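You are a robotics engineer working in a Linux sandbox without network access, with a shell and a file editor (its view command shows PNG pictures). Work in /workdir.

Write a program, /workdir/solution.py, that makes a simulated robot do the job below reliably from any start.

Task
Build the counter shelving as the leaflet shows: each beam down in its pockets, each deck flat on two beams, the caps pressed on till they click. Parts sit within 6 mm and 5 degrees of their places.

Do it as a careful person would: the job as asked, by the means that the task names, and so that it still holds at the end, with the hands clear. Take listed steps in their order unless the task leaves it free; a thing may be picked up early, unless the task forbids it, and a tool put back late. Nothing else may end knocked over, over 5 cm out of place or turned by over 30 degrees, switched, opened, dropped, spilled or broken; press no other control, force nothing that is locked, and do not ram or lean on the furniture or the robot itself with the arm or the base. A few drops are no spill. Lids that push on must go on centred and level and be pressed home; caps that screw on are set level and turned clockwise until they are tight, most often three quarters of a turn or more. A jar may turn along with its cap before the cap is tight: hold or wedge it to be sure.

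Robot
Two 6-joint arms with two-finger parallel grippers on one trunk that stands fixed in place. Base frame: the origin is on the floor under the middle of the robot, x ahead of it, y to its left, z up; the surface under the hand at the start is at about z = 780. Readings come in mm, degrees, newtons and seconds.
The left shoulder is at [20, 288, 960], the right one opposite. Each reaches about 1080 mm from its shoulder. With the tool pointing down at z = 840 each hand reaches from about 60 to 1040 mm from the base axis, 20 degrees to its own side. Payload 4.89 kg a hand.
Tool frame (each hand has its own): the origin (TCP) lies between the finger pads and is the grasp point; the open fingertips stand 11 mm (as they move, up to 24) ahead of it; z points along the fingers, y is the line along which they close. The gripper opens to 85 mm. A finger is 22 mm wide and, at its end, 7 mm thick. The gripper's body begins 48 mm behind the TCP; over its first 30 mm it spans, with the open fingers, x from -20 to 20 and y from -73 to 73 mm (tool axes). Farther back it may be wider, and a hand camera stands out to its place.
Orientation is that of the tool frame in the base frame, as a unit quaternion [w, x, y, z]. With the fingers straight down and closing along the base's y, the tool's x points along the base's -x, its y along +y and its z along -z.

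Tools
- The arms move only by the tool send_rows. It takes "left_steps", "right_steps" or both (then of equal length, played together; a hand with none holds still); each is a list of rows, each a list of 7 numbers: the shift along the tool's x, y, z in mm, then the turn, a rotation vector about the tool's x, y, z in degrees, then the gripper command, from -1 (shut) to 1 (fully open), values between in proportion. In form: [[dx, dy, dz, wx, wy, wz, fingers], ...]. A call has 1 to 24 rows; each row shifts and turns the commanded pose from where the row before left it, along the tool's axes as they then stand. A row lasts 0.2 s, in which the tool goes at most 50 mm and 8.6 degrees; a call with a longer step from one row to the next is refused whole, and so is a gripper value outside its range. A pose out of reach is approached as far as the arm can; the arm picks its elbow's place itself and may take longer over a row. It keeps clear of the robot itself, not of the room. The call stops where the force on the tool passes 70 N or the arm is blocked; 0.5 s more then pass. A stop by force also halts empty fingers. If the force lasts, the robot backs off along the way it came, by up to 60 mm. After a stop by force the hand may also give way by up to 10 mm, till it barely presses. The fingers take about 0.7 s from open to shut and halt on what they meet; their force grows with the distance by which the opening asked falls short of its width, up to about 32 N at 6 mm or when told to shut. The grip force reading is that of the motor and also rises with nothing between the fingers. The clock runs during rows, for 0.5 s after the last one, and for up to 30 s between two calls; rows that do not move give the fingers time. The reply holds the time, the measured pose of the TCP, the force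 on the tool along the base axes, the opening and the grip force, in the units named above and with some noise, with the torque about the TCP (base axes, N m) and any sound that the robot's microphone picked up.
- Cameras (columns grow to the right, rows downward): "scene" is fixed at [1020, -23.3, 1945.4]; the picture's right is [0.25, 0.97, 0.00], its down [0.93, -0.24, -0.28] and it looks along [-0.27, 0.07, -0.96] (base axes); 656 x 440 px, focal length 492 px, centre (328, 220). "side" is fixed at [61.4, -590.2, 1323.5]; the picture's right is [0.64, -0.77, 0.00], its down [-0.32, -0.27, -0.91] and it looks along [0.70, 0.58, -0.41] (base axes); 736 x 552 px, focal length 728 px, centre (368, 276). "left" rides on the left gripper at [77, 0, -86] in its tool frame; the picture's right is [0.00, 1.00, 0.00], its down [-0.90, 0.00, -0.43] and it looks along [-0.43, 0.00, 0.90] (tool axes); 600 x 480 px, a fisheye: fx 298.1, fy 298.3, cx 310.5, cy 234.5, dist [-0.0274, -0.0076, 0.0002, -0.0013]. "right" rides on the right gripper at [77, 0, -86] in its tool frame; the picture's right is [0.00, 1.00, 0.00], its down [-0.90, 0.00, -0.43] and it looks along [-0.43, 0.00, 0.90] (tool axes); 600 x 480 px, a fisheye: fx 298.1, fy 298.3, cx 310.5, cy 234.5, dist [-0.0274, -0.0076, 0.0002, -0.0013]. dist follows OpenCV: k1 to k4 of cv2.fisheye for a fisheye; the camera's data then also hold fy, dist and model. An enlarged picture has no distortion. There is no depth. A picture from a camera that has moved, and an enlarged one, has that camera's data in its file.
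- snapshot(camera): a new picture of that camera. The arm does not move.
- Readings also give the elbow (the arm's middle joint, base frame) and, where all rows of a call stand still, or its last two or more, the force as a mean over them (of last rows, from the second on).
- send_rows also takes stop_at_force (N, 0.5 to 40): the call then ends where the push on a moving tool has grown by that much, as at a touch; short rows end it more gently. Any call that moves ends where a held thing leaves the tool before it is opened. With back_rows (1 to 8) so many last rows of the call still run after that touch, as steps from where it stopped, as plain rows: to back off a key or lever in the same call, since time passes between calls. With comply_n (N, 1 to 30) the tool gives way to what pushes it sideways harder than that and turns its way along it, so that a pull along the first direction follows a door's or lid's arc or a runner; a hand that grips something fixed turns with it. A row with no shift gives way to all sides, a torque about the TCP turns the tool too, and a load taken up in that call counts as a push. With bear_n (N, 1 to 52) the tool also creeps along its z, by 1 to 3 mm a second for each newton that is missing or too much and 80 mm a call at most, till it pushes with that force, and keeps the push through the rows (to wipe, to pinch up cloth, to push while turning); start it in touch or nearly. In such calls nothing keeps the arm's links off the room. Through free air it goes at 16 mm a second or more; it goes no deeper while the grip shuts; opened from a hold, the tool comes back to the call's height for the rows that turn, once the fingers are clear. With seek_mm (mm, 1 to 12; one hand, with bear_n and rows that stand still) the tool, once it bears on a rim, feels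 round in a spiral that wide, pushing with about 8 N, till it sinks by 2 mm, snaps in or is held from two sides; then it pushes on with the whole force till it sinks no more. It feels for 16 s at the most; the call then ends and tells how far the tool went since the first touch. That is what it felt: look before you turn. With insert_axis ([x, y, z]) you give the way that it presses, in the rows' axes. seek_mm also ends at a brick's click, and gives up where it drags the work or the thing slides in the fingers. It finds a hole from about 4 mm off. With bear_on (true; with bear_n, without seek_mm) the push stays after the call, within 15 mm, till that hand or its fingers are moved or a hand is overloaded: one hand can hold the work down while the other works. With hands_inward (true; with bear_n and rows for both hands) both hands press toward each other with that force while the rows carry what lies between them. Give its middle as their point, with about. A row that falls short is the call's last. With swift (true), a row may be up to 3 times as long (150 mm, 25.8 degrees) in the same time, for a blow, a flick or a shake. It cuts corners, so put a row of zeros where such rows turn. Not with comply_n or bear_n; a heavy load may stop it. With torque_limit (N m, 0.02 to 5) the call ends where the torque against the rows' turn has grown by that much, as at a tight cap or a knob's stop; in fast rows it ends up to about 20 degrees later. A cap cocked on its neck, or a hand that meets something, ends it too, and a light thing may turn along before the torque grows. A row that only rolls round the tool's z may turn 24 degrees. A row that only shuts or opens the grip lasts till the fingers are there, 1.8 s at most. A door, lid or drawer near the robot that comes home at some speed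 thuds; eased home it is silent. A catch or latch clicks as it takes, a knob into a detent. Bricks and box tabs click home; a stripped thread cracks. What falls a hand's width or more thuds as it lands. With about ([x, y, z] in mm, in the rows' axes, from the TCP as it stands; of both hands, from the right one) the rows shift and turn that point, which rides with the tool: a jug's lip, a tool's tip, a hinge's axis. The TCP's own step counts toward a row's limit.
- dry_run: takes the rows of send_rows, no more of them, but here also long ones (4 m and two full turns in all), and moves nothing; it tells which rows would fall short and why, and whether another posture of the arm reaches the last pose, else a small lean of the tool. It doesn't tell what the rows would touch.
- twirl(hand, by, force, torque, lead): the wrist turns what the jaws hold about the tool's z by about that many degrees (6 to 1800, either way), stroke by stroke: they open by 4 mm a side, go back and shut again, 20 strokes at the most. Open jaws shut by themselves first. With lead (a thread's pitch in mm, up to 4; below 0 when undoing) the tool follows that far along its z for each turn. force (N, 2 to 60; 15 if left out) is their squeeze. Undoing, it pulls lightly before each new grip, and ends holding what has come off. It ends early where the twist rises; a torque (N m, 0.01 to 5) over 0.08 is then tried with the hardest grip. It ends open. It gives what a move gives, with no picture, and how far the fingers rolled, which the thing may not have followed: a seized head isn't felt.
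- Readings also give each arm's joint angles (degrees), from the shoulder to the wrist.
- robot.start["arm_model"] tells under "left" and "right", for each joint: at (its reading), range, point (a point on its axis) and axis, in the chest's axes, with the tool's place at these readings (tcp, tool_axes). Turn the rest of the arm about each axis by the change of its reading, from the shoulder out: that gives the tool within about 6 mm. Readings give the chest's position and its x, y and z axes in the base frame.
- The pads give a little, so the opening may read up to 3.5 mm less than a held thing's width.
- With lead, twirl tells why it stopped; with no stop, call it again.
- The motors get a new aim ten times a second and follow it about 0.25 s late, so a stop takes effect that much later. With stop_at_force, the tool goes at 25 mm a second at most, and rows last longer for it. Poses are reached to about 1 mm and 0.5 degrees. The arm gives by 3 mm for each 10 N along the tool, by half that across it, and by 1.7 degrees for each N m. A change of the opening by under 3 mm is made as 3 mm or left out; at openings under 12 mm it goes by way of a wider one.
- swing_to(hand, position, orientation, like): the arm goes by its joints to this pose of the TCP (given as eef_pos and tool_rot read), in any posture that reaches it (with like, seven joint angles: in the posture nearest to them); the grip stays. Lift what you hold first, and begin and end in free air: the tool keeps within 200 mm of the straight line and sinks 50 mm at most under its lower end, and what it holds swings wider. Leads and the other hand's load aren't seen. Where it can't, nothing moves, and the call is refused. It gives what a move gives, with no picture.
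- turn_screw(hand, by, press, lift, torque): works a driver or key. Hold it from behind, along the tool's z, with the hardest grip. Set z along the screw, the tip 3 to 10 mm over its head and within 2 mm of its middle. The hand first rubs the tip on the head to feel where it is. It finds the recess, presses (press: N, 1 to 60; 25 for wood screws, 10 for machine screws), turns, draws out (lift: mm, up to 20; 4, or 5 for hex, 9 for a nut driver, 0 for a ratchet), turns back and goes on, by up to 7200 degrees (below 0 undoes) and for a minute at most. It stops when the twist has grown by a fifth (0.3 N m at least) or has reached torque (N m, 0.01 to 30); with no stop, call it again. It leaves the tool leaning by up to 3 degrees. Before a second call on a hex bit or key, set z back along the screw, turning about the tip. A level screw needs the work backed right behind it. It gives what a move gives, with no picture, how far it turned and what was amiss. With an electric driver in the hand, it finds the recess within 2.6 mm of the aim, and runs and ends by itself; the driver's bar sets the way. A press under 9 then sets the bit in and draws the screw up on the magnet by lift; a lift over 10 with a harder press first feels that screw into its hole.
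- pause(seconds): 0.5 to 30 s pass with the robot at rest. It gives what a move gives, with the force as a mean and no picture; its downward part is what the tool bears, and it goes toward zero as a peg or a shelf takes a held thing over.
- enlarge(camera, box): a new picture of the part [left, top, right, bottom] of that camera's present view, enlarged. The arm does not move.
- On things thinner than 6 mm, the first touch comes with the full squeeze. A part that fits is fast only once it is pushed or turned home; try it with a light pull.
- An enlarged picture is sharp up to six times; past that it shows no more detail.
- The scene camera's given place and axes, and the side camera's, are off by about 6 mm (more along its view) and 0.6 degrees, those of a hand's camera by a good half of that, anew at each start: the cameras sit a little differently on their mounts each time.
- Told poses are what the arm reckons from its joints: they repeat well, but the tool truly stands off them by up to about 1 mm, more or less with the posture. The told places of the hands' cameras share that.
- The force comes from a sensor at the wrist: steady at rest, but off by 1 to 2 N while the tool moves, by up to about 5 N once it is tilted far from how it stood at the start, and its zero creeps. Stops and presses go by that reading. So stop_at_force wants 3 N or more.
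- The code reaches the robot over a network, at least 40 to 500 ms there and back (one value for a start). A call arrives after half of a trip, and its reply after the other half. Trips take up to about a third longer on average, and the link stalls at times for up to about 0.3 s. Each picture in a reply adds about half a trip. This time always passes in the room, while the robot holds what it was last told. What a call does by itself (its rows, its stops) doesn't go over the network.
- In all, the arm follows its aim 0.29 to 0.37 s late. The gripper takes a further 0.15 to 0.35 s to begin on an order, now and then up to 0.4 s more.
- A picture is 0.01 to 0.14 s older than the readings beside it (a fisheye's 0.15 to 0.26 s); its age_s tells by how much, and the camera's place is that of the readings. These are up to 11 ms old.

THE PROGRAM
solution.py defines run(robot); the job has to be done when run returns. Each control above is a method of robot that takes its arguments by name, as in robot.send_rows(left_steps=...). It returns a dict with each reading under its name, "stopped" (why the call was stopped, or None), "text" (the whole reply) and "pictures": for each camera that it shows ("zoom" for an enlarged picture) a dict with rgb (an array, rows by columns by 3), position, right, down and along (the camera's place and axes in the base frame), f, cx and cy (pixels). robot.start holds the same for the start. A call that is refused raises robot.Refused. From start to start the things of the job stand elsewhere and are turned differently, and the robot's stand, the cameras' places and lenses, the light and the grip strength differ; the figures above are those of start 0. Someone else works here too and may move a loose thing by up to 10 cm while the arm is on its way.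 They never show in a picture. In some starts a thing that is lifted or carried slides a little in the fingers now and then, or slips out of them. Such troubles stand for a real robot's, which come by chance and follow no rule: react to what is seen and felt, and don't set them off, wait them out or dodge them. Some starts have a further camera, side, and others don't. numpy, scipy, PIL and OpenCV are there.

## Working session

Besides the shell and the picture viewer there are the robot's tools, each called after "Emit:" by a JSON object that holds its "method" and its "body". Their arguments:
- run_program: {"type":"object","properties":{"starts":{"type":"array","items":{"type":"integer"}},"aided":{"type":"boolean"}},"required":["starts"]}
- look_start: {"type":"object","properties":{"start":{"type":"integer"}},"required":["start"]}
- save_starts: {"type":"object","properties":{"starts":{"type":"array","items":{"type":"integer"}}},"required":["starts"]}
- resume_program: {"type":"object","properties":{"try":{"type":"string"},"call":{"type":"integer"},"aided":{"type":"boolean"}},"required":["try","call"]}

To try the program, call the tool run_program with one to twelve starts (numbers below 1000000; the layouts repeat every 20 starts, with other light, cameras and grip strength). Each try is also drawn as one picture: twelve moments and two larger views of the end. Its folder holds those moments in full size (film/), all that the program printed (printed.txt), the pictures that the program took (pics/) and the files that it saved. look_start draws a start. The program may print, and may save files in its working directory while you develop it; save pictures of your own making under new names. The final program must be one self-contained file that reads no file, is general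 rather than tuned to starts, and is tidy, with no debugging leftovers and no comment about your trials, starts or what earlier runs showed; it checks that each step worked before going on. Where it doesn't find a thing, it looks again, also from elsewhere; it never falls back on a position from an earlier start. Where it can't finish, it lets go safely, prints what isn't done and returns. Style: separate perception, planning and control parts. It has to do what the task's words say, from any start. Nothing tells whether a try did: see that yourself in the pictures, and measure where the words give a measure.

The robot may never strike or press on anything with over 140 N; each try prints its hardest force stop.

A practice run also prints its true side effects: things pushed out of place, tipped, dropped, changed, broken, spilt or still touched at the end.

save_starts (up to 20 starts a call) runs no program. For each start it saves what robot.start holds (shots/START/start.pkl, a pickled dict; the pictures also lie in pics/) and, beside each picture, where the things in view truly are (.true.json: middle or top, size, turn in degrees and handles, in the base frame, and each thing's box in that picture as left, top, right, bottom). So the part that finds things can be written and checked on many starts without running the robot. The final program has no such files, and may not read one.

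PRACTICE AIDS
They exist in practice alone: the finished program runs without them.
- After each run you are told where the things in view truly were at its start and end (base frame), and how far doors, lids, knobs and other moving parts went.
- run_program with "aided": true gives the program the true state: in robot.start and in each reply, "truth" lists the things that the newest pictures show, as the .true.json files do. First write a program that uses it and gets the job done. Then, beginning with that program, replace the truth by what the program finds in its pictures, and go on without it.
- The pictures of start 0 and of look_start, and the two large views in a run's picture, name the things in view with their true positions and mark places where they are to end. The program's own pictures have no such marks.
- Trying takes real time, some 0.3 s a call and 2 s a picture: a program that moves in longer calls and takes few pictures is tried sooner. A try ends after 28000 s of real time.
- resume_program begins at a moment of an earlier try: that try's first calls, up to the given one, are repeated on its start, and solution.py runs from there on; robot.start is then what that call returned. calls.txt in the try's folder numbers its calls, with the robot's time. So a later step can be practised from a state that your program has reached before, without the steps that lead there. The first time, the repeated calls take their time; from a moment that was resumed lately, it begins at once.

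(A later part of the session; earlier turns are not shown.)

```bash
cd /workdir; cat src/k_arm.py
```

```text
# ---------------------------------------------------------------- control: arms and cameras

class Trouble(Exception):
    """A step didn't go as planned."""


class Lost(Trouble):
    """A part has left the fingers of a hand."""

    def __init__(self, arm):
        super().__init__(f"a part has slipped out of the {arm.side} hand")
        self.place = arm.T[:3, 3]


class Arm:
    """Turns tool poses into rows, and keeps track of the commanded pose and of what the hand holds."""

    def __init__(self, rig, side):
        self.rig, self.side = rig, side
        self.kinematics = Kinematics(side, rig.robot.start)
        self.aim, self.opening, self.load = self.T, min(self.width, MAX_OPENING), None
        self.grip, self.trail = 0.0, []
        self.shoulder = self.kinematics.base * self.kinematics.flip
        resting = pose((400, 450 if side == "left" else -450, TABLE_Z + 370), np.diag([-1.0, 1.0, -1.0]))
        self.resting = next(q for q in self.kinematics.inverse(resting) if q[4] > 0)

    def reading(self, name):
        return np.array(self.rig.reply[f"{self.side}_{name}"], float)

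    @property
    def T(self):
        w, x, y, z = self.reading("tool_rot")
        return pose(self.reading("eef_pos"), Rotation.from_quat([x, y, z, w]).as_matrix())

    @property
    def q(self):
        return self.reading("joint angles")[[0, 1, 3, 4, 5, 6]]

    @property
    def force(self):
        return self.reading("ft_force")

    @property
    def width(self):
        return float(self.reading("grip_width"))

    @property
    def other(self):
        return self.rig.arms["left" if self.side == "right" else "right"]

    def held(self):
        return Thing(self.load.shape, self.T @ self.load.T)

    def hand(self, T=None):
        return Thing(hand_shape(max(round(self.width), 0)), self.T if T is None else T)

    def sees(self, point):
        """Whether the hand itself leaves its camera a clear line to a point."""
        return not Solids([self.hand()]).hide((self.T @ CAMERA_MOUNT)[:3, 3], point[None])[0]

    def spheres(self, q):
        T, joints = self.kinematics.chain(q)
        limbs, wrist = link_spheres(joints)
        load = [moved(T, self.load.spheres()[::3])] if self.load else []
        return np.vstack([limbs + LIMB_BERTH, wrist, moved(T, hand_spheres(round(MAX_OPENING))[::4]), *load])

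    def parked(self):
        return self.spheres(self.resting)

    @property
    def parked_other(self):
        """The other arm once it has made way. It stays over the bench while it holds something."""
        return self.other.spheres(self.other.q) if self.other.load else self.other.parked

    def space(self, solids):
        return Space(self.kinematics, solids, self.other.spheres(self.other.q), self.width, self.load)

    def back_off(self, solids):
        """Feels its way out of a tight place."""
        door = self.space(solids).exit(self.T)
        if gap(door, self.T)[0] > 1:
            self.reach(door, 5.0, stop_at_force=8)

    def go(self, q, solids):
        """Goes round the solids to a posture, the last stretch by feel if it is tight. Tells whether there was a way."""
        self.back_off(solids)
        space, goal = self.space(solids), self.kinematics.forward(q)
        door = space.exit(goal)
        points = space.path(self.q, q if door is goal else space.posture(door))
        if points:
            self.follow(points)
            if door is not goal:
                self.creep(goal)
        return bool(points)

    def park(self, solids):
        if not self.load and sweep(self.q, self.resting) > 30 and not self.go(self.resting, solids):
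            raise Trouble(f"the {self.side} arm has no way back")

    def send(self, poses, **options):
        """Goes through the poses, a row each. Returns why it was stopped, or None."""
        fingers = 2 * self.opening / MAX_OPENING - 1
        for first in range(0, len(poses), 24):
            chunk = [self.aim, *poses[first:first + 24]]
            steps = [inv(a) @ b for a, b in zip(chunk, chunk[1:])]
            rows = [[*np.round(s[:3, 3], 3).tolist(), *np.round(turn_of(s[:3, :3]), 4).tolist(), fingers] for s in steps]
            stopped = self.rig.call("send_rows", **{self.side + "_steps": rows}, **options)["stopped"]
            self.aim = self.T if stopped else chunk[-1]
            if "thud" in str(self.rig.reply.get("heard")):
                self.rig.stirred.append(chunk[len(chunk) // 2][:3, 3])
            if self.load and self.width < 0.5 * self.grip:
                self.load = None
                raise Lost(self)
            if stopped:
                return stopped
        distance, angle = gap(self.T, self.aim)
        if distance > 3 + 0.7 * np.linalg.norm(self.force) or angle > 2 + 3 * np.linalg.norm(self.reading("wrist_torque")) \
                or not self.kinematics.inverse(self.aim):
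            # Where the arm falls short of a pose, later rows count from where it got.
            self.aim = self.T
        return None

    def follow(self, points, speed=45.0, settle=2):
        """Moves through postures, easing in and out. speed is in mm per row."""
        fine = [self.kinematics.forward(a + (b - a) * t) for a, b in zip(points, points[1:])
                for t in np.linspace(0, 1, 2 + int(sweep(a, b) / 3))[1:]]
        steps = [gap(a, b) for a, b in zip([self.aim] + fine, fine)]
        rows = np.cumsum([max(d / speed, a / min(7.0, speed / 3)) for d, a in steps])
        marks = np.r_[0.5, np.linspace(0.5, rows[-1] - 0.4, 1 + math.ceil(max(rows[-1] - 0.9, 0)))[1:]]
        poses = [fine[min(i, len(fine) - 1)] for i in np.searchsorted(rows, marks)] + [fine[-1]] * (1 + settle)
        self.trail = []
        stopped = self.send(poses)
        if stopped:
            self.rest()
            raise Trouble(f"the {self.side} arm was stopped: {stopped}")
        if gap(self.T, self.aim)[0] > 3:
            self.aim = self.T

    def straight(self, T, speed=20.0, settle=0, **options):
        """Moves the tool along a line. Returns why it was stopped, or None."""
        distance, angle = gap(self.aim, T)
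        self.trail.append(self.aim)
        count = max(1, math.ceil(max(distance / speed, angle / min(7.0, speed / 2))))
        return self.send([blend(self.aim, T, (i + 1) / count) for i in range(count)] + [T] * settle, **options)

    def reach(self, T, speed=20.0, settle=2, **options):
        """As straight, but makes up for the offset between the commanded and the measured pose."""
        return self.straight(pose(T[:3, 3] + self.aim[:3, 3] - self.T[:3, 3], T[:3, :3] @ self.T[:3, :3].T @ self.aim[:3, :3]),
                             speed, settle, **options)

    def creep(self, T, force=6.0, speed=5.0):
        """Reaches a pose by feel, where nothing should be in the way."""
        if self.reach(T, speed, stop_at_force=force):
            self.rest()
            raise Trouble(f"the {self.side} hand met something")

    def retrace(self, mark=0):
        """Goes back along its straight moves, to where it stood when it had made so many of them."""
        for T in self.trail[mark:][::-1]:
            if gap(self.aim, T)[0] > 3:
                self.straight(T, 5.0, stop_at_force=12)
        del self.trail[mark:]

    def rest(self, rows=3):
        self.send([self.aim] * rows)

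    def set_opening(self, opening):
        self.opening = float(np.clip(opening, 0, MAX_OPENING))
        self.send([self.aim])


class Rig:
    """The robot's arms and cameras and its latest readings.

    It notes the places where parts may have been stirred unseen, and whether the fixtures may have been shaken."""

    def __init__(self, robot):
        self.robot, self.reply, self.sounds, self.stirred, self.shaken = robot, robot.start, [], [], False
        self.arms = {side: Arm(self, side) for side in ("right", "left")}
        self.cameras = {name: Camera(p) for name, p in robot.start["pictures"].items()}

    def call(self, control, **arguments):
        try:
            self.reply = getattr(self.robot, control)(**arguments)
        except self.robot.Refused as refusal:
            raise Trouble(f"{control} was refused: {refusal}") from refusal
        if self.reply.get("heard"):
            self.sounds.append(str(self.reply["heard"]))
        return self.reply

    @property
    def time(self):
        return self.reply["time_s"]

    def loads(self):
        return [arm.held() for arm in self.arms.values() if arm.load]

    def picture(self, name, crop):
        zoom = self.robot.enlarge(camera=name, box=crop)["pictures"]["zoom"]
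        return View(zoom, self.cameras[name], [arm.hand() for arm in self.arms.values()] + self.loads(), self.arms[name].width)

    def picture_of(self, arm, points):
        """An enlarged picture of those points that a hand's camera has in view, or None."""
        camera = self.cameras[arm.side]
        crop = camera.crop(apply(inv(arm.T @ CAMERA_MOUNT @ camera.correction), points))
        return crop and self.picture(arm.side, crop)
```

```bash
cd /workdir; cat src/g_paths.py src/i_views.py
```

```text
# ---------------------------------------------------------------- planning: free space and paths

# The robot holds an arm back well before its elbow comes near the other arm.
LIMB_BERTH = (0, 0, 0, 40)


def strung(a, b, radius, count):
    return np.column_stack([np.linspace(a, b, count), np.full(count, radius)])


def link_spheres(joints):
    """Spheres round the upper arm and forearm, and round the wrist."""
    base, elbow, wrist, flange, n, k = joints
    limbs = [strung(base + 138 * n, elbow + 138 * n, 58, 8), strung(elbow, elbow + 138 * n, 60, 3),
             strung(elbow + 7 * n, wrist + 7 * n, 44, 9)]
    hub = flange - 100 * k
    return np.vstack(limbs), np.vstack([strung(wrist - 14 * n, hub, 43, 5), strung(hub - 12 * k, flange + 8 * k, 42, 4)])


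class Space:
    """The room that one arm has among things and the other arm, with a load in its hand or without."""

    def __init__(self, kinematics, solids, other_arm, opening, load=None):
        self.kinematics, self.solids, self.other_arm = kinematics, solids, other_arm
        self.posture, self.hand = kinematics.posture, hand_spheres(max(round(opening), 0))
        self.load = None if load is None else load.spheres()

    def hand_room(self, T, enough=30.0):
        return self.solids.clearance(moved(T, self.hand), enough)

    def load_room(self, T, enough=30.0):
        return enough if self.load is None else self.solids.clearance(moved(T, self.load), enough)

    def arm_room(self, q, enough=30.0):
        """Clearance of the links from things, and of the whole arm from the robot."""
        T, joints = self.kinematics.chain(q)
        limbs, wrist = link_spheres(joints)
        room = min(self.solids.clearance(limbs[8:], enough + 5), self.solids.clearance(wrist, enough + 5)) - 5
        front = moved(T, self.hand[::3] if self.load is None else np.vstack([self.hand[::3], self.load[::3]]))
        room = min(room, sphere_gap(front, limbs) - 5)
        return min(room, sphere_gap(np.vstack([front, limbs + LIMB_BERTH, wrist]), self.other_arm) - 8)

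    def room(self, q, enough=30.0):
        T = self.kinematics.forward(q)
        return min(self.hand_room(T, enough), self.load_room(T, enough), self.arm_room(q, enough))

    def line(self, A, B, step=8.0):
        """Postures along a straight move of the tool, or None if the arm can't follow it."""
        distance, angle = gap(A, B)
        postures = []
        for t in np.linspace(0, 1, 2 + int(max(distance, 4 * angle) / step)):
            q = self.posture(blend(A, B, t))
            if q is None or postures and np.abs(q - postures[-1]).max() > 25:
                return None
            postures.append(q)
        return postures

    def exit(self, T, need=14.0):
        """The pose to which a short straight move leads from a tight place into the most room, up to need."""
        q = self.posture(T)
        best, most = T, need if q is None else self.room(q)
        least = min(most, 2.0) - 1
        back, home = -T[:3, 2], unit((self.kinematics.base * self.kinematics.flip - T[:3, 3]) * (1, 1, 0))
        for way in (back, Z, unit(back + Z), unit(back * (1, 1, 0) + 0.2 * Z), unit(home + Z), home, Y, -Y):
            for far in np.arange(6, 150, 6.0) if most < need else ():
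                q = self.posture(shifted(T, far * way))
                room = least - 1 if q is None else self.room(q)
                if room > most + 1:
                    best, most = shifted(T, far * way), room
                if room < least or most >= need:
                    break
        return best

    def free(self, a, b, need):
        """Whether the joints can go straight from a to b; steps as far as the clearance allows."""
        length = max(sweep(a, b), 1e-6)
        done = 0.0
        while done < length:
            room = self.room(a + (b - a) * done / length, 60.0)
            if room < need:
                return False
            done += max(room - need / 2, 5.0) * 1.3
        return True

    def path(self, start, goal, need=12.0):
        """Postures that lead from start to goal, or None."""
        need = max(min(need, self.room(start) - 1, self.room(goal) - 1), -1.0)
        if self.free(start, goal, need):
            return [start, goal]
        for height in (60, 130, 220):
            points = [start, self.raised(start, height), self.raised(goal, height), goal]
            if all(self.free(a, b, need) for a, b in zip(points, points[1:])):
                return self.shortened(points, need)
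        points = self.explore(start, goal, need)
        return points and self.shortened(points, need)

    def raised(self, q, height):
        T = self.kinematics.forward(q)
        inward = unit((self.kinematics.base * self.kinematics.flip - T[:3, 3]) * (1, 1, 0))
        options = (self.posture(shifted(T, height * Z + back * inward)) for back in (0, 40, 100, 180))
        return next((p for p in options if p is not None and p[2] > 20), q)

    def explore(self, start, goal, need, rounds=700):
        """Grows a tree from each end until they meet."""
        trees, rng = [([start], [-1]), ([goal], [-1])], np.random.default_rng(0)
        low = np.maximum(np.minimum(start, goal) - (30, 35, 35, 50, 45, 60), self.kinematics.LOW)
        high = np.minimum(np.maximum(start, goal) + (30, 15, 45, 50, 45, 60), self.kinematics.HIGH)
        low[4] = max(low[4], 16)

        def grow(tree, target, reach):
            nodes, parents = tree
            nearest = int(np.argmin(sweep(np.array(nodes), target)))
            q = nodes[nearest] + (target - nodes[nearest]) * min(1, reach / max(sweep(nodes[nearest], target), 1e-6))
            if self.room(q) < need or not self.free(nodes[nearest], q, need):
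                return False
            nodes.append(q)
            parents.append(nearest)
            return True

        def branch(tree):
            chain, i = [], len(tree[0]) - 1
            while i >= 0:
                chain.append(tree[0][i])
                i = tree[1][i]
            return chain

        for turn in range(rounds):
            one, other = trees[turn % 2], trees[1 - turn % 2]
            if grow(one, rng.uniform(low, high), rng.choice((40, 150))) and grow(other, one[0][-1], 1e6):
                return branch(trees[0])[::-1] + branch(trees[1])[1:]
        return None

    def shortened(self, points, need):
        for _ in range(2):
            points = [p for a, b in zip(points, points[1:]) for p in (a, (a + b) / 2)] + points[-1:]
            kept, i = [points[0]], 0
            while i < len(points) - 1:
                i = next(j for j in range(len(points) - 1, i, -1) if j == i + 1 or self.free(points[i], points[j], need))
                kept.append(points[i])
            points = kept[::-1]
        return points


def sweep(a, b):
    """About how far (mm) the hand and its load move between two postures."""
    d = np.radians(b - a)
    pitch = d[..., 1] + d[..., 2] - d[..., 3]
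    return np.sqrt((850 * d[..., 0]) ** 2 + (430 * d[..., 1]) ** 2 + (400 * (d[..., 1] + d[..., 2])) ** 2
                   + (330 * pitch) ** 2 + (300 * d[..., 4]) ** 2 + (160 * d[..., 5]) ** 2)


def sphere_gap(a, b):
    return float((spatial.distance.cdist(a[:, :3], b[:, :3]) - a[:, 3:] - b[:, 3]).min())


# ---------------------------------------------------------------- planning: viewpoints

# For the left hand, mirrored for the right: the eye, the place on the bench that it looks at, and its roll.
OVERVIEW = [((640, -40, 1180), (790, 240), 45), ((660, 110, 1170), (790, 100), 0), ((690, 420, 1170), (820, 380), -5),
            ((760, 660, 1140), (830, 350), -60), ((870, 540, 1150), (990, 210), -65), ((780, 280, 1200), (970, 260), 0),
            ((760, 440, 1190), (900, 650), 50), ((680, 630, 1170), (830, 670), 0)]
OVERVIEW_CROP, BENCH_MIDDLE = [130, 5, 490, 355], 75.0
WATCHED = {POST: [(s * 11, t * 8, z) for s in (-1, 1) for t in (-1, 1) for z in (-128, -60, 0)],
           BEAM: [(x, 0, z) for x in both(40, 75, 92) for z in (-11, 11)],
           DECK: [(x, y, 4) for x in both(0, 80) for y in both(44)], CAP: padded((0, 0, -4), 12)}
VIEW_DISTANCE = {"post": 230.0, "beam": 200.0, "deck": 210.0, "cap": 170.0}


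def camera_aim(eye, target, right):
    """The tool pose that puts the hand's camera at eye, with the target clear of the fingers and the picture's right as given."""
    z = unit(np.subtract(target, eye))
    y = unit(np.cross(z, right))
    return pose(eye, np.column_stack([np.cross(y, z), y, z]) @ rot(X, -13)) @ inv(CAMERA_MOUNT)


def overview_postures(space, side):
    s = 1 if side == "left" else -1
    for (x, y, z), (target_x, target_y), roll in OVERVIEW:
        T = camera_aim((x, BENCH_MIDDLE + s * y, z), (target_x, BENCH_MIDDLE + s * target_y, TABLE_Z + 10), rot(Z, s * roll) @ Y)
        postures = (space.posture(shifted(T, back * unit((-1, 0.3 * s, 0)))) for back in (0, 30, 60, 100))
        yield from itertools.islice((q for q in postures if q is not None and q[2] > 20 and space.room(q) > 8), 1)


def new_side(eyes, subject):
    """Rates ways of looking: from above, and apart from the earlier ones. A long subject is to be seen round its length."""
    length = subject.T[:3, :3] @ LENGTHS.get(subject.shape, 0 * Z) if subject else 0 * Z
    across = np.eye(3) - 0.8 * np.outer(length, length)

    def rating(way, target):
        if any(angle_between(way, eye - target) < 6 for eye in eyes):
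            return math.inf
        likeness = sum(max(32 - angle_between(across @ way, across @ (eye - target)), 0) for eye in eyes)
        return 0.3 * max(angle_between(way, Z) - 30, 0) + 1.2 * likeness
    return rating


def along_level(axis):
    """Rates ways of looking: along a level axis from either end, and from a little above."""
    return lambda way, target: 0.4 * min(angle_between(way, sign * axis + 0.45 * Z) for sign in (1, -1))


def viewpoints(space, start, points, hiders, distance, rating):
    """Yields the postures from which the hand's camera sees most of the points, best first, with their costs."""
    target, options = points.mean(0), []
    for height, far in itertools.product((82, 65, 48, 32, 20, 12, 7), (0, 70, 150)):
        for way in (rot(Z, bearing) @ rot(Y, -height) @ X for bearing in range(0, 360, 30 if height > 25 else 10)):
            eye = target + (distance + far) * way
            seen = 1 - hiders.hide(eye, points).mean()
            cost = 100 * (1 - seen) + 0.12 * far + rating(way, target)
            if seen > 0.1 and cost < math.inf:
                options.append((cost, tuple(eye), ()))
    heapq.heapify(options)
    while options:
        cost, eye, q = heapq.heappop(options)
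        if q and space.room(np.array(q)) > 14:
            yield cost, np.array(q)
        for roll in () if q else range(0, 360, 30):
            q = space.posture(camera_aim(eye, target, rot(unit(target - eye), roll) @ np.cross(target - eye, Z)))
            if q is not None:
                heapq.heappush(options, (cost + 0.02 * sweep(start, q) + comfort_cost(q, space.kinematics), eye, tuple(q)))


def hidden_places(scene, views):
    """Spots on the bench, in the lee of the stand or the shelving, that fewer than two of the views show."""
    middle = scene.tray.at[1]
    spots = sheet((scene.tray.at[0] + BENCH_EDGE, FARTHEST - 40), (middle - 700, middle + 700), 35) + (TABLE_Z + 16) * Z
    hiders = Solids(list(filter(None, [scene.stand, *scene.shelving()])))
    spots = spots[hiders.gaps(np.column_stack([spots, np.zeros(len(spots))])) > 6]
    shown = sum((view.contains(view.project(spots)[0]) & ~hiders.hide(view.eye, spots) for view in views), np.zeros(len(spots)))
    return spots[shown < 2]
```

```bash
cd /workdir; cat src/m_watch.py
```

```text
# ---------------------------------------------------------------- control: keeping the scene up to date

SEAT_SLACK = {POST: np.array([2.0, 2.0, 8.0, 1.0, 1.0, 1.0]), BEAM: np.array([2.0, 2.0, 6.0, 0.3, 4.0, 1.0]),
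              DECK: np.array([3.0, 3.0, 5.0, 3.0, 3.0, 2.0]), CAP: np.array([1.0, 1.0, 4.0, 1.0, 1.0, 1.0])}
UNKNOWN_BENCH = Shape("bench", [block((560, 1500), (-1200, 1200), (0, TABLE_Z + 265))])


def box_round(place, reach, height):
    """Two corners of the space over the bench round a place."""
    return np.r_[np.maximum(place - reach, BENCH[0])[:2], TABLE_Z], np.r_[np.minimum(place + reach, BENCH[1])[:2], TABLE_Z + height]


class Lookout:
    """Moves the hands' cameras about and keeps the scene true to what they show."""

    def __init__(self, rig):
        self.rig, self.scene = rig, None
        self.unseen, self.refuted = dict(COUNTS), {shape: [] for shape in COUNTS}

    @property
    def free_arms(self):
        return [arm for arm in self.rig.arms.values() if not arm.load]

    def solids(self):
        return self.scene.solids() if self.scene else Solids([Thing(UNKNOWN_BENCH, np.eye(4)), Thing(TRUNK, np.eye(4))])

    def missing(self, shape, least_merit=0.0):
        """How many parts of a shape aren't known, or not that well."""
        known = [part for part in self.scene.loose if part.merit >= least_merit] + self.scene.shelving() + self.rig.loads()
        return max(COUNTS[shape] - sum(thing.shape is shape for thing in known), 0)

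    def overview(self):
        views = []
        for arm in self.free_arms:
            arm.other.park(self.solids())
            for q in overview_postures(arm.space(self.solids()), arm.side):
                if arm.go(q, self.solids()):
                    views.append(self.rig.picture(arm.side, OVERVIEW_CROP))
        return views

    def survey(self):
        """Calibrates the cameras and finds everything on the bench."""
        for arm in self.rig.arms.values():
            arm.straight(shifted(arm.aim, max(TABLE_Z + 370 - arm.aim[2, 3], 0) * Z), 40.0)
        views = self.overview()
        calibrate(views)
        learn_table_tone(views)
        stand = find_stand(views)
        known = [stand] if stand else []
        tray = find_tray(views, known)
        base = tray and find_base(views, known, Thing(BASE, shifted(tray.T, PLATE_THICKNESS * Z)))
        if not base:
            raise Trouble("the base plate wasn't found")
        self.scene = Scene(tray, stand, base)
        self.detect(views)
        self.scene.clutter = Clutter(views, self.scene.things(), tray)
        self.peek(views, POST)

    def detect(self, views, low=BENCH[0], high=BENCH[1] + 63 * Z):
        """Adds to the scene the missing parts that the views show between two corners."""
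        for shape in (shape for shape in COUNTS if self.missing(shape, SURE_MERIT)):
            found = find_parts(shape, views, self.scene.things(), self.missing(shape, SURE_MERIT), low, high)
            log("found", shape.kind, [(part.at, part.merit) for part in found] if len(found) < 3 else len(found))
            for part in found:
                self.admit(part)
            self.unseen[shape] = min(self.unseen[shape], self.missing(shape, SURE_MERIT))

    def admit(self, part):
        """Takes a newly found part into the scene. One that is seen well takes the place of one that isn't."""
        shape, sure = part.shape, part.merit > SURE_MERIT
        if sure and not self.missing(shape):
            self.scene.loose.remove(min((other for other in self.scene.loose if other.shape is shape), key=lambda other: other.merit))
        if self.missing(shape) and (sure or all(math.dist(part.at, place) > 120 for place in self.refuted[shape])):
            self.scene.loose.append(part)
            if self.scene.clutter:
                self.scene.clutter.leave_out([part])

    def peek(self, views, shape):
        """Looks into the places that the views leave hidden, while a part of this shape is missing."""
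        views, done = list(views), np.zeros((1, 3))
        for _ in range(3):
            spots = hidden_places(self.scene, views)
            spots = spots[spatial.distance.cdist(spots, done).min(1) > 100]
            if len(spots) < 4 or not self.missing(shape, SURE_MERIT):
                return
            close = spatial.distance.cdist(spots, spots) < 130
            spots = spots[close[close.sum(1).argmax()]]
            done = np.vstack([done, spots.mean(0)])
            log("peek", done[-1], len(spots))
            views += self.views(spots, 260.0, 3)
            self.detect(views, *box_round(done[-1], 280, 63))

    def look_over(self, *doubted):
        """Looks over the whole bench again, and gives up the parts of these shapes that were never seen well."""
        views = self.overview()
        if self.rig.shaken:
            self.find_fixtures(views)
        self.scene.loose = [part for part in self.scene.loose if part.shape not in doubted or part.merit > SURE_MERIT]
        self.refresh(views)
        self.detect(views)
        self.detect(views, *box_round(self.scene.base.at, 170, 290))
        return views

    def search(self, shape):
        """Looks everywhere for the parts of a shape."""
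        self.peek(self.look_over(shape), shape)
        self.unseen[shape] = self.missing(shape, SURE_MERIT)

    def find_fixtures(self, views):
        """Finds the stand, the tray and the shelving anew."""
        scene, self.rig.shaken = self.scene, False
        scene.stand = find_stand(views) or scene.stand
        known = [scene.stand] if scene.stand else []
        tray, shelving = find_tray(views, known), find_base(views, known, joined(scene.shelving()))
        log("fixtures", tray and inv(scene.tray.T) @ tray.T, shelving and inv(scene.base.T) @ shelving.T)
        if tray:
            scene.move_tray(tray.T)
        if shelving:
            scene.move_shelving(shelving.T)

    def catch_up(self, shape):
        """Looks again where things may have been moved unseen, and all over if a part of this shape has gone."""
        places = [place[:2] for place in self.rig.stirred]
        for k, place in enumerate(places):
            if all(math.dist(place, other) > 130 for other in places[:k]):
                log("stirred", place)
                self.search_near(np.r_[place, TABLE_Z])
        if self.missing(shape) > self.unseen[shape]:
            log("one has gone")
            self.search(shape)
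        self.rig.stirred.clear()

    def view(self, points, distance, earlier, subject, favourite):
        """A picture of some points from the best new side that an arm can reach, or None."""
        hiders, options = Solids(self.scene.things(subject)), []
        for arm in dict.fromkeys(filter(None, [favourite, *self.free_arms])):
            toll = 0 if favourite in (None, arm) else 45
            if not toll or not options or options[0][0] > toll:
                space = Space(arm.kinematics, self.solids(), arm.parked_other, arm.opening, arm.load)
                found = viewpoints(space, arm.q, points, hiders, distance, new_side([view.eye for view in earlier], subject))
                options += [(cost + toll, arm, q) for cost, q in itertools.islice(found, 3)]
        for _, arm, q in sorted(options, key=lambda option: option[0]):
            arm.other.park(self.solids())
            if arm.go(q, self.solids()):
                return self.rig.picture_of(arm, padded(points, 28))
        return None

    def views(self, points, distance, count, subject=None, favourite=None):
        views = []
        for _ in range(count):
            views += filter(None, [self.view(points, distance, views, subject, favourite)])
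        return views

    def inspect(self, part, arm, *other_poses):
        """Looks closely at a loose part. Tells whether it lies about where it was thought to, or at one of the other poses."""
        shape, poses = part.shape, (part.T, *other_poses)
        points = np.vstack([apply(T, shape.spheres[::1 + len(poses) * len(shape.spheres) // 24, :3]) for T in poses])
        views = self.views(points, VIEW_DISTANCE[shape.kind], 2, part, arm)
        others = self.scene.things(part)
        tries = [fit(part, views, others, (3, 1.5, 1), np.full(6, 2.0)), fit(part, views, others)]
        tries = [way_up(tried, views, others) for tried in tries]
        tries += [fit_part(shape, T, views, others) for T in poses]
        # A post's pockets repeat, so it also fits fairly well when taken to lie a level farther along.
        tries += [fit(Thing(POST, tries[1].T @ pose(shift * Z)), views, others) for shift in both(LEVEL_PITCH) if shape is POST]
        tolls = [0.0, 0.015, *[0.03] * len(poses), 0.12, 0.12]
        merits = [merit(tried, views, others) - 0.1 * self.scene.floats(tried, part) - toll for tried, toll in zip(tries, tolls)]
        log("inspect", shape.kind, part.at, merits, [gap(t.T, part.T) for t in tries])
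        if max(merits) < SURE_MERIT:
            tries += find_parts(shape, views, others, 1, *box_round(points.mean(0), 200, 63))
            merits += [tried.merit - 0.1 for tried in tries[len(merits):]]
            log("  wider", merits[-1], tries[-1].at)
        if max(merits) > 0.42:
            part.T, part.merit = tries[int(np.argmax(merits))].T, max(merits)
            self.refresh(views, part)
            return True
        self.scene.loose.remove(part)
        self.refuted[shape] += [part.at] * (part.merit < SURE_MERIT)
        self.search_near(part.at, views)
        return False

    def refresh(self, views, *without):
        """Fits the loose parts that these views show well, and forgets those that have gone."""
        for part in [part for part in self.scene.loose if not any(part is other for other in without)]:
            others = self.scene.things(part)
            shown = [len(s.edges) for s in sightings_of(part, views, others)]
            if sum(shown) > 0.3 * len(part.shape.edges):
                fitted = fit(part, views, others, slack=np.array([3.0, 3.0, 3.0, 4.0, 4.0, 4.0]))
                if fitted.score > 0.55 and len(shown) > 1:
                    part.T = fitted.T
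                elif fitted.score < 0.35 and colour_share(part, views, others) < 0.4:
                    log("gone", part.shape.kind, part.at, fitted.score)
                    self.scene.loose.remove(part)
                    self.rig.stirred.append(part.at)

    def search_near(self, place, views=()):
        """Looks for missing parts within a good hand's length of a place."""
        points = place * (1, 1, 0) + sheet((-150, 150), (-150, 150), 75) + (TABLE_Z + 30) * Z
        views = [*views, *self.views(points, 330.0, 3)]
        self.refresh(views)
        self.detect(views, *box_round(place, 260, 63))
        if np.linalg.norm((place - self.scene.base.at)[:2]) < 250:
            self.detect(views, *box_round(self.scene.base.at, 170, 290))

    def glance(self, part, arm):
        """A last look at a part from just before the touch, to see that it is still there."""
        views, others = self.pictures_of(arm, padded(part.spheres()[:, :3], 20)), self.scene.things(part)
        if shown_edges(part, views, others) < 25:
            return
        fitted = fit(part, views, others, (4, 2, 1), np.full(6, 1.5))
        log("glance", fitted.score, fitted.support, fitted.at - part.at, gap(fitted.T, part.T)[1])
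        if fitted.score < 0.4:
            raise Trouble(f"a {part.shape.kind} has moved")
        part.T = fitted.T

    def watch(self, arm, tools, points):
        """Sets the other hand's camera beside the way that an arm is about to go. Tells whether it could."""
        helper, solids = arm.other, self.solids()
        postures = filter(lambda q: q is not None, (arm.space(solids).posture(T) for T in tools))
        swept = np.vstack([arm.spheres(q) for q in (arm.q, *postures)]) + (0, 0, 0, 12)
        hiders = Solids([*self.scene.things(), arm.hand(tools[-1])])
        space = Space(helper.kinematics, solids, swept, helper.width)
        found = viewpoints(space, helper.q, points, hiders, 300.0, along_level(unit(tools[-1][:3, 1] * (1, 1, 0) - 0.01 * X)))
        return any(helper.go(q, solids) for _, q in itertools.islice(found, 3))

    def find_load(self, arm, views=None):
        """Fits the part in a hand to pictures. Tells whether they agree with where it is then taken to be."""
        held, others = arm.held(), self.scene.things()
        if views is None:
            views = self.pictures_of(arm, padded(held.spheres()[:, :3], 25))
        for view in views:
            view.blockers = [blocker for blocker in view.blockers if blocker.shape is not held.shape]
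        closing = np.abs(arm.load.T[1, :3]) > 0.7
        loose, tight = np.r_[np.where(closing, 1.5, 8.0), np.where(closing, 10.0, 1.0)], np.r_[[1.0] * 3, np.where(closing, 0.05, 0.5)]
        side_on = shown_edges(held, [view for view in views if view.camera is not self.rig.cameras[arm.side]], others) > 20
        well_seen = side_on or held.shape in (POST, DECK)
        sag = unit(arm.T[:3, 1] * arm.T[2, 1] - Z)
        sunk = [Thing(held.shape, shifted(held.T, depth * sag)) for depth in (0, 5, 10)[:3 if well_seen else 1]]
        best = best_fit(sunk, views, others, (4, 3, 1.5, 1), loose if well_seen else tight)
        if best.score < 0.7:
            slips = [arm.T @ pose((x, 0, z + 12), rot(Y, turn)) @ pose(-12 * Z) @ arm.load.T
                     for turn in both(0, 5, 11, 20, 30) for x, z in ((0, 0), (7, 0), (-7, 0), (0, 7))]
            other = best_fit([Thing(held.shape, T) for T in slips], views, others, (6, 4, 2, 1), loose)
            best = other if other.score > best.score + (0.03 if side_on else 0.25) else best
        log("load", len(views), side_on, best.score, best.support, inv(held.T) @ best.T)
        if best.score > 0.3:
            arm.load.T = inv(arm.T) @ best.T
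        return best.score > 0.3 or shown_edges(held, views, others) < 25

    def find_shelving(self, views, side_views=(), hiders=()):
        """Fits the shelving to a hand's pictures, ties the other hand's to it, and finds the lean of each post."""
        scene = self.scene
        others = [*scene.things(*scene.shelving()), *hiders]
        scores = []
        for group in (group for group in (views, side_views) if shown_edges(joined(scene.shelving()), group, others) >= 35):
            whole = fit(joined(scene.shelving()), group, others, (5, 3, 1.5, 1), np.array([3.0, 3.0, 1.5, 0.2, 0.2, 0.7]))
            log("shelving", whole.score, whole.support, inv(scene.base.T) @ whole.T)
            scores.append(whole.score)
            if whole.score < 0.35:
                continue
            if group is views:
                scene.move_shelving(whole.T)
            for view in group:
                view.registration = scene.base.T @ inv(whole.T) @ view.registration
        if scores and min(scores) < 0.35 and max(scores) < 0.5:
            self.rig.shaken = True
            raise Trouble("the shelving isn't where it was")
        for slot, post in scene.built.items():
            if slot.shape is POST:
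                fitted = fit(post, [*views, *side_views], [*scene.things(post), *hiders], (3, 1.5, 1), np.array([0.7, 0.7, 0.3, 0.3, 0.3, 0.3]))
                if fitted.score > 0.5 and fitted.support > 25:
                    post.T = fitted.T
                log("  post", slot.i, slot.j, fitted.score, fitted.support, apply(inv(scene.base.T) @ post.T, 125 * Z) - apply(slot.local, 125 * Z))

    def seated(self, slot, T, views):
        """Whether a part lies at its seat T, going by these views or, if they leave a doubt, by closer ones."""
        others = self.scene.things(self.scene.built.get(slot))
        for closer in (False, True):
            if closer:
                self.scene.built[slot] = Thing(slot.shape, T)
                views = self.views(apply(T, WATCHED[slot.shape]), 260.0, 3, self.scene.built[slot])
                del self.scene.built[slot]
                self.find_shelving(views, hiders=[Thing(slot.shape, T)])
            part = fit(Thing(slot.shape, T), views, others, (5, 3, 1.5, 1), SEAT_SLACK[slot.shape])
            distance, angle = gap(part.T, T)
            log("SEATED", slot, part.score, part.support, inv(T) @ part.T)
            if part.score > 0.45 and distance < 3.5 and angle < 3.5:
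                return True
        self.detect(views, *box_round(self.scene.base.at, 170, 290))
        for part in self.scene.loose:
            if part.shape is slot.shape and any(np.all(np.less(gap(part.T @ S, T), (4, 5))) for S in part.shape.symmetries):
                self.scene.loose.remove(part)
                return True
        return False

    def pictures_of(self, arm, *groups):
        """A picture from where the hand stands of each group of points that its camera can see."""
        pictures = (self.rig.picture_of(arm, points) for points in groups)
        return [picture for picture in pictures if picture]
```

```bash
cd /workdir; cat src/p_job.py; cat tmp/u11.py
```

```text
# ---------------------------------------------------------------- the job

MOST_MOVES, MOST_SEARCHES, MOST_DRAGS, MOST_HOOKINGS = 40, 3, 7, 4


class Job:
    """Works through the leaflet. Each move is chosen from the scene as it then is, so that a failed one is made good."""

    def __init__(self, rig):
        self.rig, self.arms = rig, list(rig.arms.values())
        self.lookout = Lookout(rig)
        self.handler = Handler(rig, self.lookout)
        self.inspected, self.far_part = [], None
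        self.insertions = self.searches = self.drags = 0

    @property
    def scene(self):
        return self.lookout.scene

    def build(self):
        """Makes moves till the shelving is done, or till they no longer lead anywhere."""
        moves, built = 0, 0
        while moves < MOST_MOVES and self.searches <= MOST_SEARCHES and self.undone():
            try:
                self.move()
            except Trouble as trouble:
                log("TROUBLE", trouble)
                self.inspected = []
            moves += 1
            if self.scene and len(self.scene.built) > built:
                built = len(self.scene.built)
                moves = self.searches = self.drags = 0
            checkpoint(self)

    def undone(self):
        slots = [slot for step in leaflet() for slot in step]
        return [slot for slot in slots if not self.scene or slot not in self.scene.built or slot in self.scene.unclicked]

    def move(self):
        if not self.scene:
            self.searches += 1
            return self.lookout.survey()
        if self.rig.shaken:
            self.searches += 1
            return self.lookout.look_over()
        if not self.scene.open_slots():
            return self.finish_cap(self.scene.unclicked[0])
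        arm = next((arm for arm in self.arms if arm.load), None)
        try:
            if not arm:
                return self.fetch(self.scene.open_slots()[0].shape)
            return self.hook(arm) if self.far_part else self.deliver(arm)
        except Lost as lost:
            log("LOST", lost.place)
            self.lookout.search_near(lost.place)
            raise

    def fetch(self, shape):
        """Takes a part of this shape, or does what brings one nearer to being taken."""
        self.far_part = None
        self.lookout.catch_up(shape)
        parts = [part for part in self.scene.loose if part.shape is shape]
        move = next_move(self.scene, self.arms, parts) or next_move(self.scene, self.arms, in_the_way(self.scene, parts))
        if move and move.part not in self.inspected:
            if not self.lookout.inspect(move.part, move.arm):
                return
            self.inspected.append(move.part)
            again = next_move(self.scene, self.arms, [move.part])
            if type(again) is not type(move) or again.cost > move.cost + 15:
                return
            move = again
        if isinstance(move, Drag) and shape is not POST and self.inspect_one(in_the_way(self.scene, [move.part])):
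            return
        if not move:
            self.try_harder(shape, parts)
        elif isinstance(move, Pick) or self.drags < MOST_DRAGS or not self.take_hook(move.part):
            self.carry_out(move)

    def inspect_one(self, parts):
        """Looks closely at one of these parts that hasn't been looked at since the last move. Tells whether there was one."""
        part = next((part for part in parts if part not in self.inspected), None)
        if part:
            self.inspected.append(part)
            self.lookout.inspect(part, min(self.arms, key=lambda arm: np.linalg.norm(arm.shoulder - part.at)))
        return bool(part)

    def try_harder(self, shape, parts):
        """Where no plain move is in sight: looks closely at the known parts, stretches for them, then looks for others."""
        if self.inspect_one(parts):
            return
        for part in parts:
            plan = self.drags < MOST_DRAGS and DragPlanner(self.scene, part, self.arms).drag(True)
            if plan:
                self.drags += 1
                return self.carry_out(plan[1])
        if not any(map(self.take_hook, parts)):
            self.searches += 1
            self.scene.failures.clear()
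            self.lookout.search(shape)

    def carry_out(self, move):
        part, before = move.part, move.part.T
        self.inspected, self.insertions = [], 0
        log("MOVE", type(move).__name__, part.shape.kind, before, move.arm.side, move.cost, *([move.grasp.T] if isinstance(move, Pick) else [move.end, move.pressed, move.tools[0][:3, 3]]))
        passed = [Thing(part.shape, blend(before, move.end, t)) for t in np.linspace(0, 1, 8) if isinstance(move, Drag)]
        self.rig.stirred += [other.at for other in in_the_way(self.scene, [part, *passed]) if other.shape is POST]
        try:
            if isinstance(move, Pick):
                return self.handler.take(move)
            self.drags += 1
            part.T = self.handler.drag(move)
        except Trouble:
            self.rig.stirred.append(before[:3, 3])
            raise
        if self.lookout.inspect(part, move.arm, before):
            self.inspected.append(part)
            if math.dist(part.at, before[:3, 3]) < 4:
                self.scene.unmoved.append(part)

    def take_hook(self, part):
        """Sets about taking a beam with which to draw a part nearer. Tells whether there is a way."""
        self.drags, pick = 0, hook_pick(self.scene, self.arms, part)
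        log("HOOK PICK", pick and pick.grasp.held)
        if pick and self.lookout.inspect(pick.part, pick.arm):
            planner = Planner(self.scene, pick.part, [pick.arm])
            for again in filter(planner.complete, planner.picks([pick.grasp])):
                self.far_part = part
                self.carry_out(again)
        return bool(pick)

    def hook(self, arm):
        """Draws the far part nearer with the held beam, till it can be lifted or the beam helps no more."""
        planner = DragPlanner(self.scene, self.far_part, self.arms)
        wanted = self.far_part in self.scene.loose and self.drags < MOST_HOOKINGS and not planner.removal(grasps_of(planner.part.shape))
        if self.drags:
            self.lookout.find_load(arm)
        plan = wanted and planner.drag(True, HookPlanner(self.scene, self.far_part, arm, arm.load.T))
        if plan:
            return self.carry_out(plan[1])
        self.far_part, self.drags = None, 0

    def deliver(self, arm):
        """Builds the held part in if that is due and the grasp allows it, and else lays it down."""
        planner, grasp = Planner(self.scene, arm.held(), self.arms), held_grasp(arm)
        due = self.scene.open_slots()[0].shape is arm.load.shape and self.insertions < 2
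        placing = due and planner.insertion(arm, grasp)
        if placing:
            self.insertions += 1
            log("INSERT", placing.slot, placing.cost)
            return self.handler.insert(arm, placing)
        placing = planner.staging(arm, grasp)
        if not placing:
            raise Trouble(f"there is no place to lay a {arm.load.shape.kind} down")
        log("STAGE", placing.poses[-1])
        return self.handler.put_down(arm, placing)

    def finish_cap(self, slot):
        self.searches += 1
        if self.handler.press_home(slot):
            self.scene.unclicked.remove(slot)
            self.searches = 0

    def wind_up(self):
        """Lays down what is still held, and takes both hands clear."""
        for arm in self.arms:
            with contextlib.suppress(Trouble):
                if arm.load:
                    self.insertions = math.inf
                    self.deliver(arm)
            with contextlib.suppress(Trouble):
                arm.park(self.lookout.solids())


def run(robot):
    job = Job(Rig(robot))
    job.build()
    job.wind_up()
    undone = job.undone()
    print("Not done: " + ", ".join(map(str, undone)) if undone else "The shelving is built.")
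from replay import *
run='056_start239'
sc,cams=state(run,223)
print('stand',vec(sc.stand.T),'tray',vec(sc.tray.T),[vec(p.T) for p in sc.loose if p.shape is POST])
for n in range(77,84):
    name,opening,Ts,ws,*more=pickle.load(open(f'/workdir/runs/{run}/v{n:03d}.pkl','rb'))
    print(n,name,ws,vec(Ts[0]),Ts[0][:3,2],ARMS[0].kinematics.posture(Ts[0]))
T0=Ts[0]; arm=ARMS[0]; q0=arm.kinematics.posture(T0)
part=[p for p in sc.loose if p.shape is POST][0]
points=apply(part.T,POST.spheres[::1+len(POST.spheres)//24,:3])
space=Space(arm.kinematics,sc.solids(),arm.parked_other,0)
found=list(itertools.islice(viewpoints(space,q0,points,Solids(sc.things(part)),230.,new_side([],part)),3))
for cost,q in found:
    T=arm.kinematics.forward(q); print('view',cost,q,vec(T),space.room(q),space.hand_room(T),space.arm_room(q))
q=found[0][1]; goal=arm.kinematics.forward(q); door=space.exit(goal)
print('exit start',gap(space.exit(T0),T0),'door',door is goal)
pts=space.path(q0,q); print(pts)
fine=[a+(b-a)*t for a,b in zip(pts,pts[1:]) for t in np.linspace(0,1,2+int(sweep(a,b)/25))]
for q in fine:
    T=arm.kinematics.forward(q); print(q,T[:3,3],round(space.hand_room(T,60),1),round(space.arm_room(q,60),1),moved(T,space.hand)[:,2].min().round())
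```

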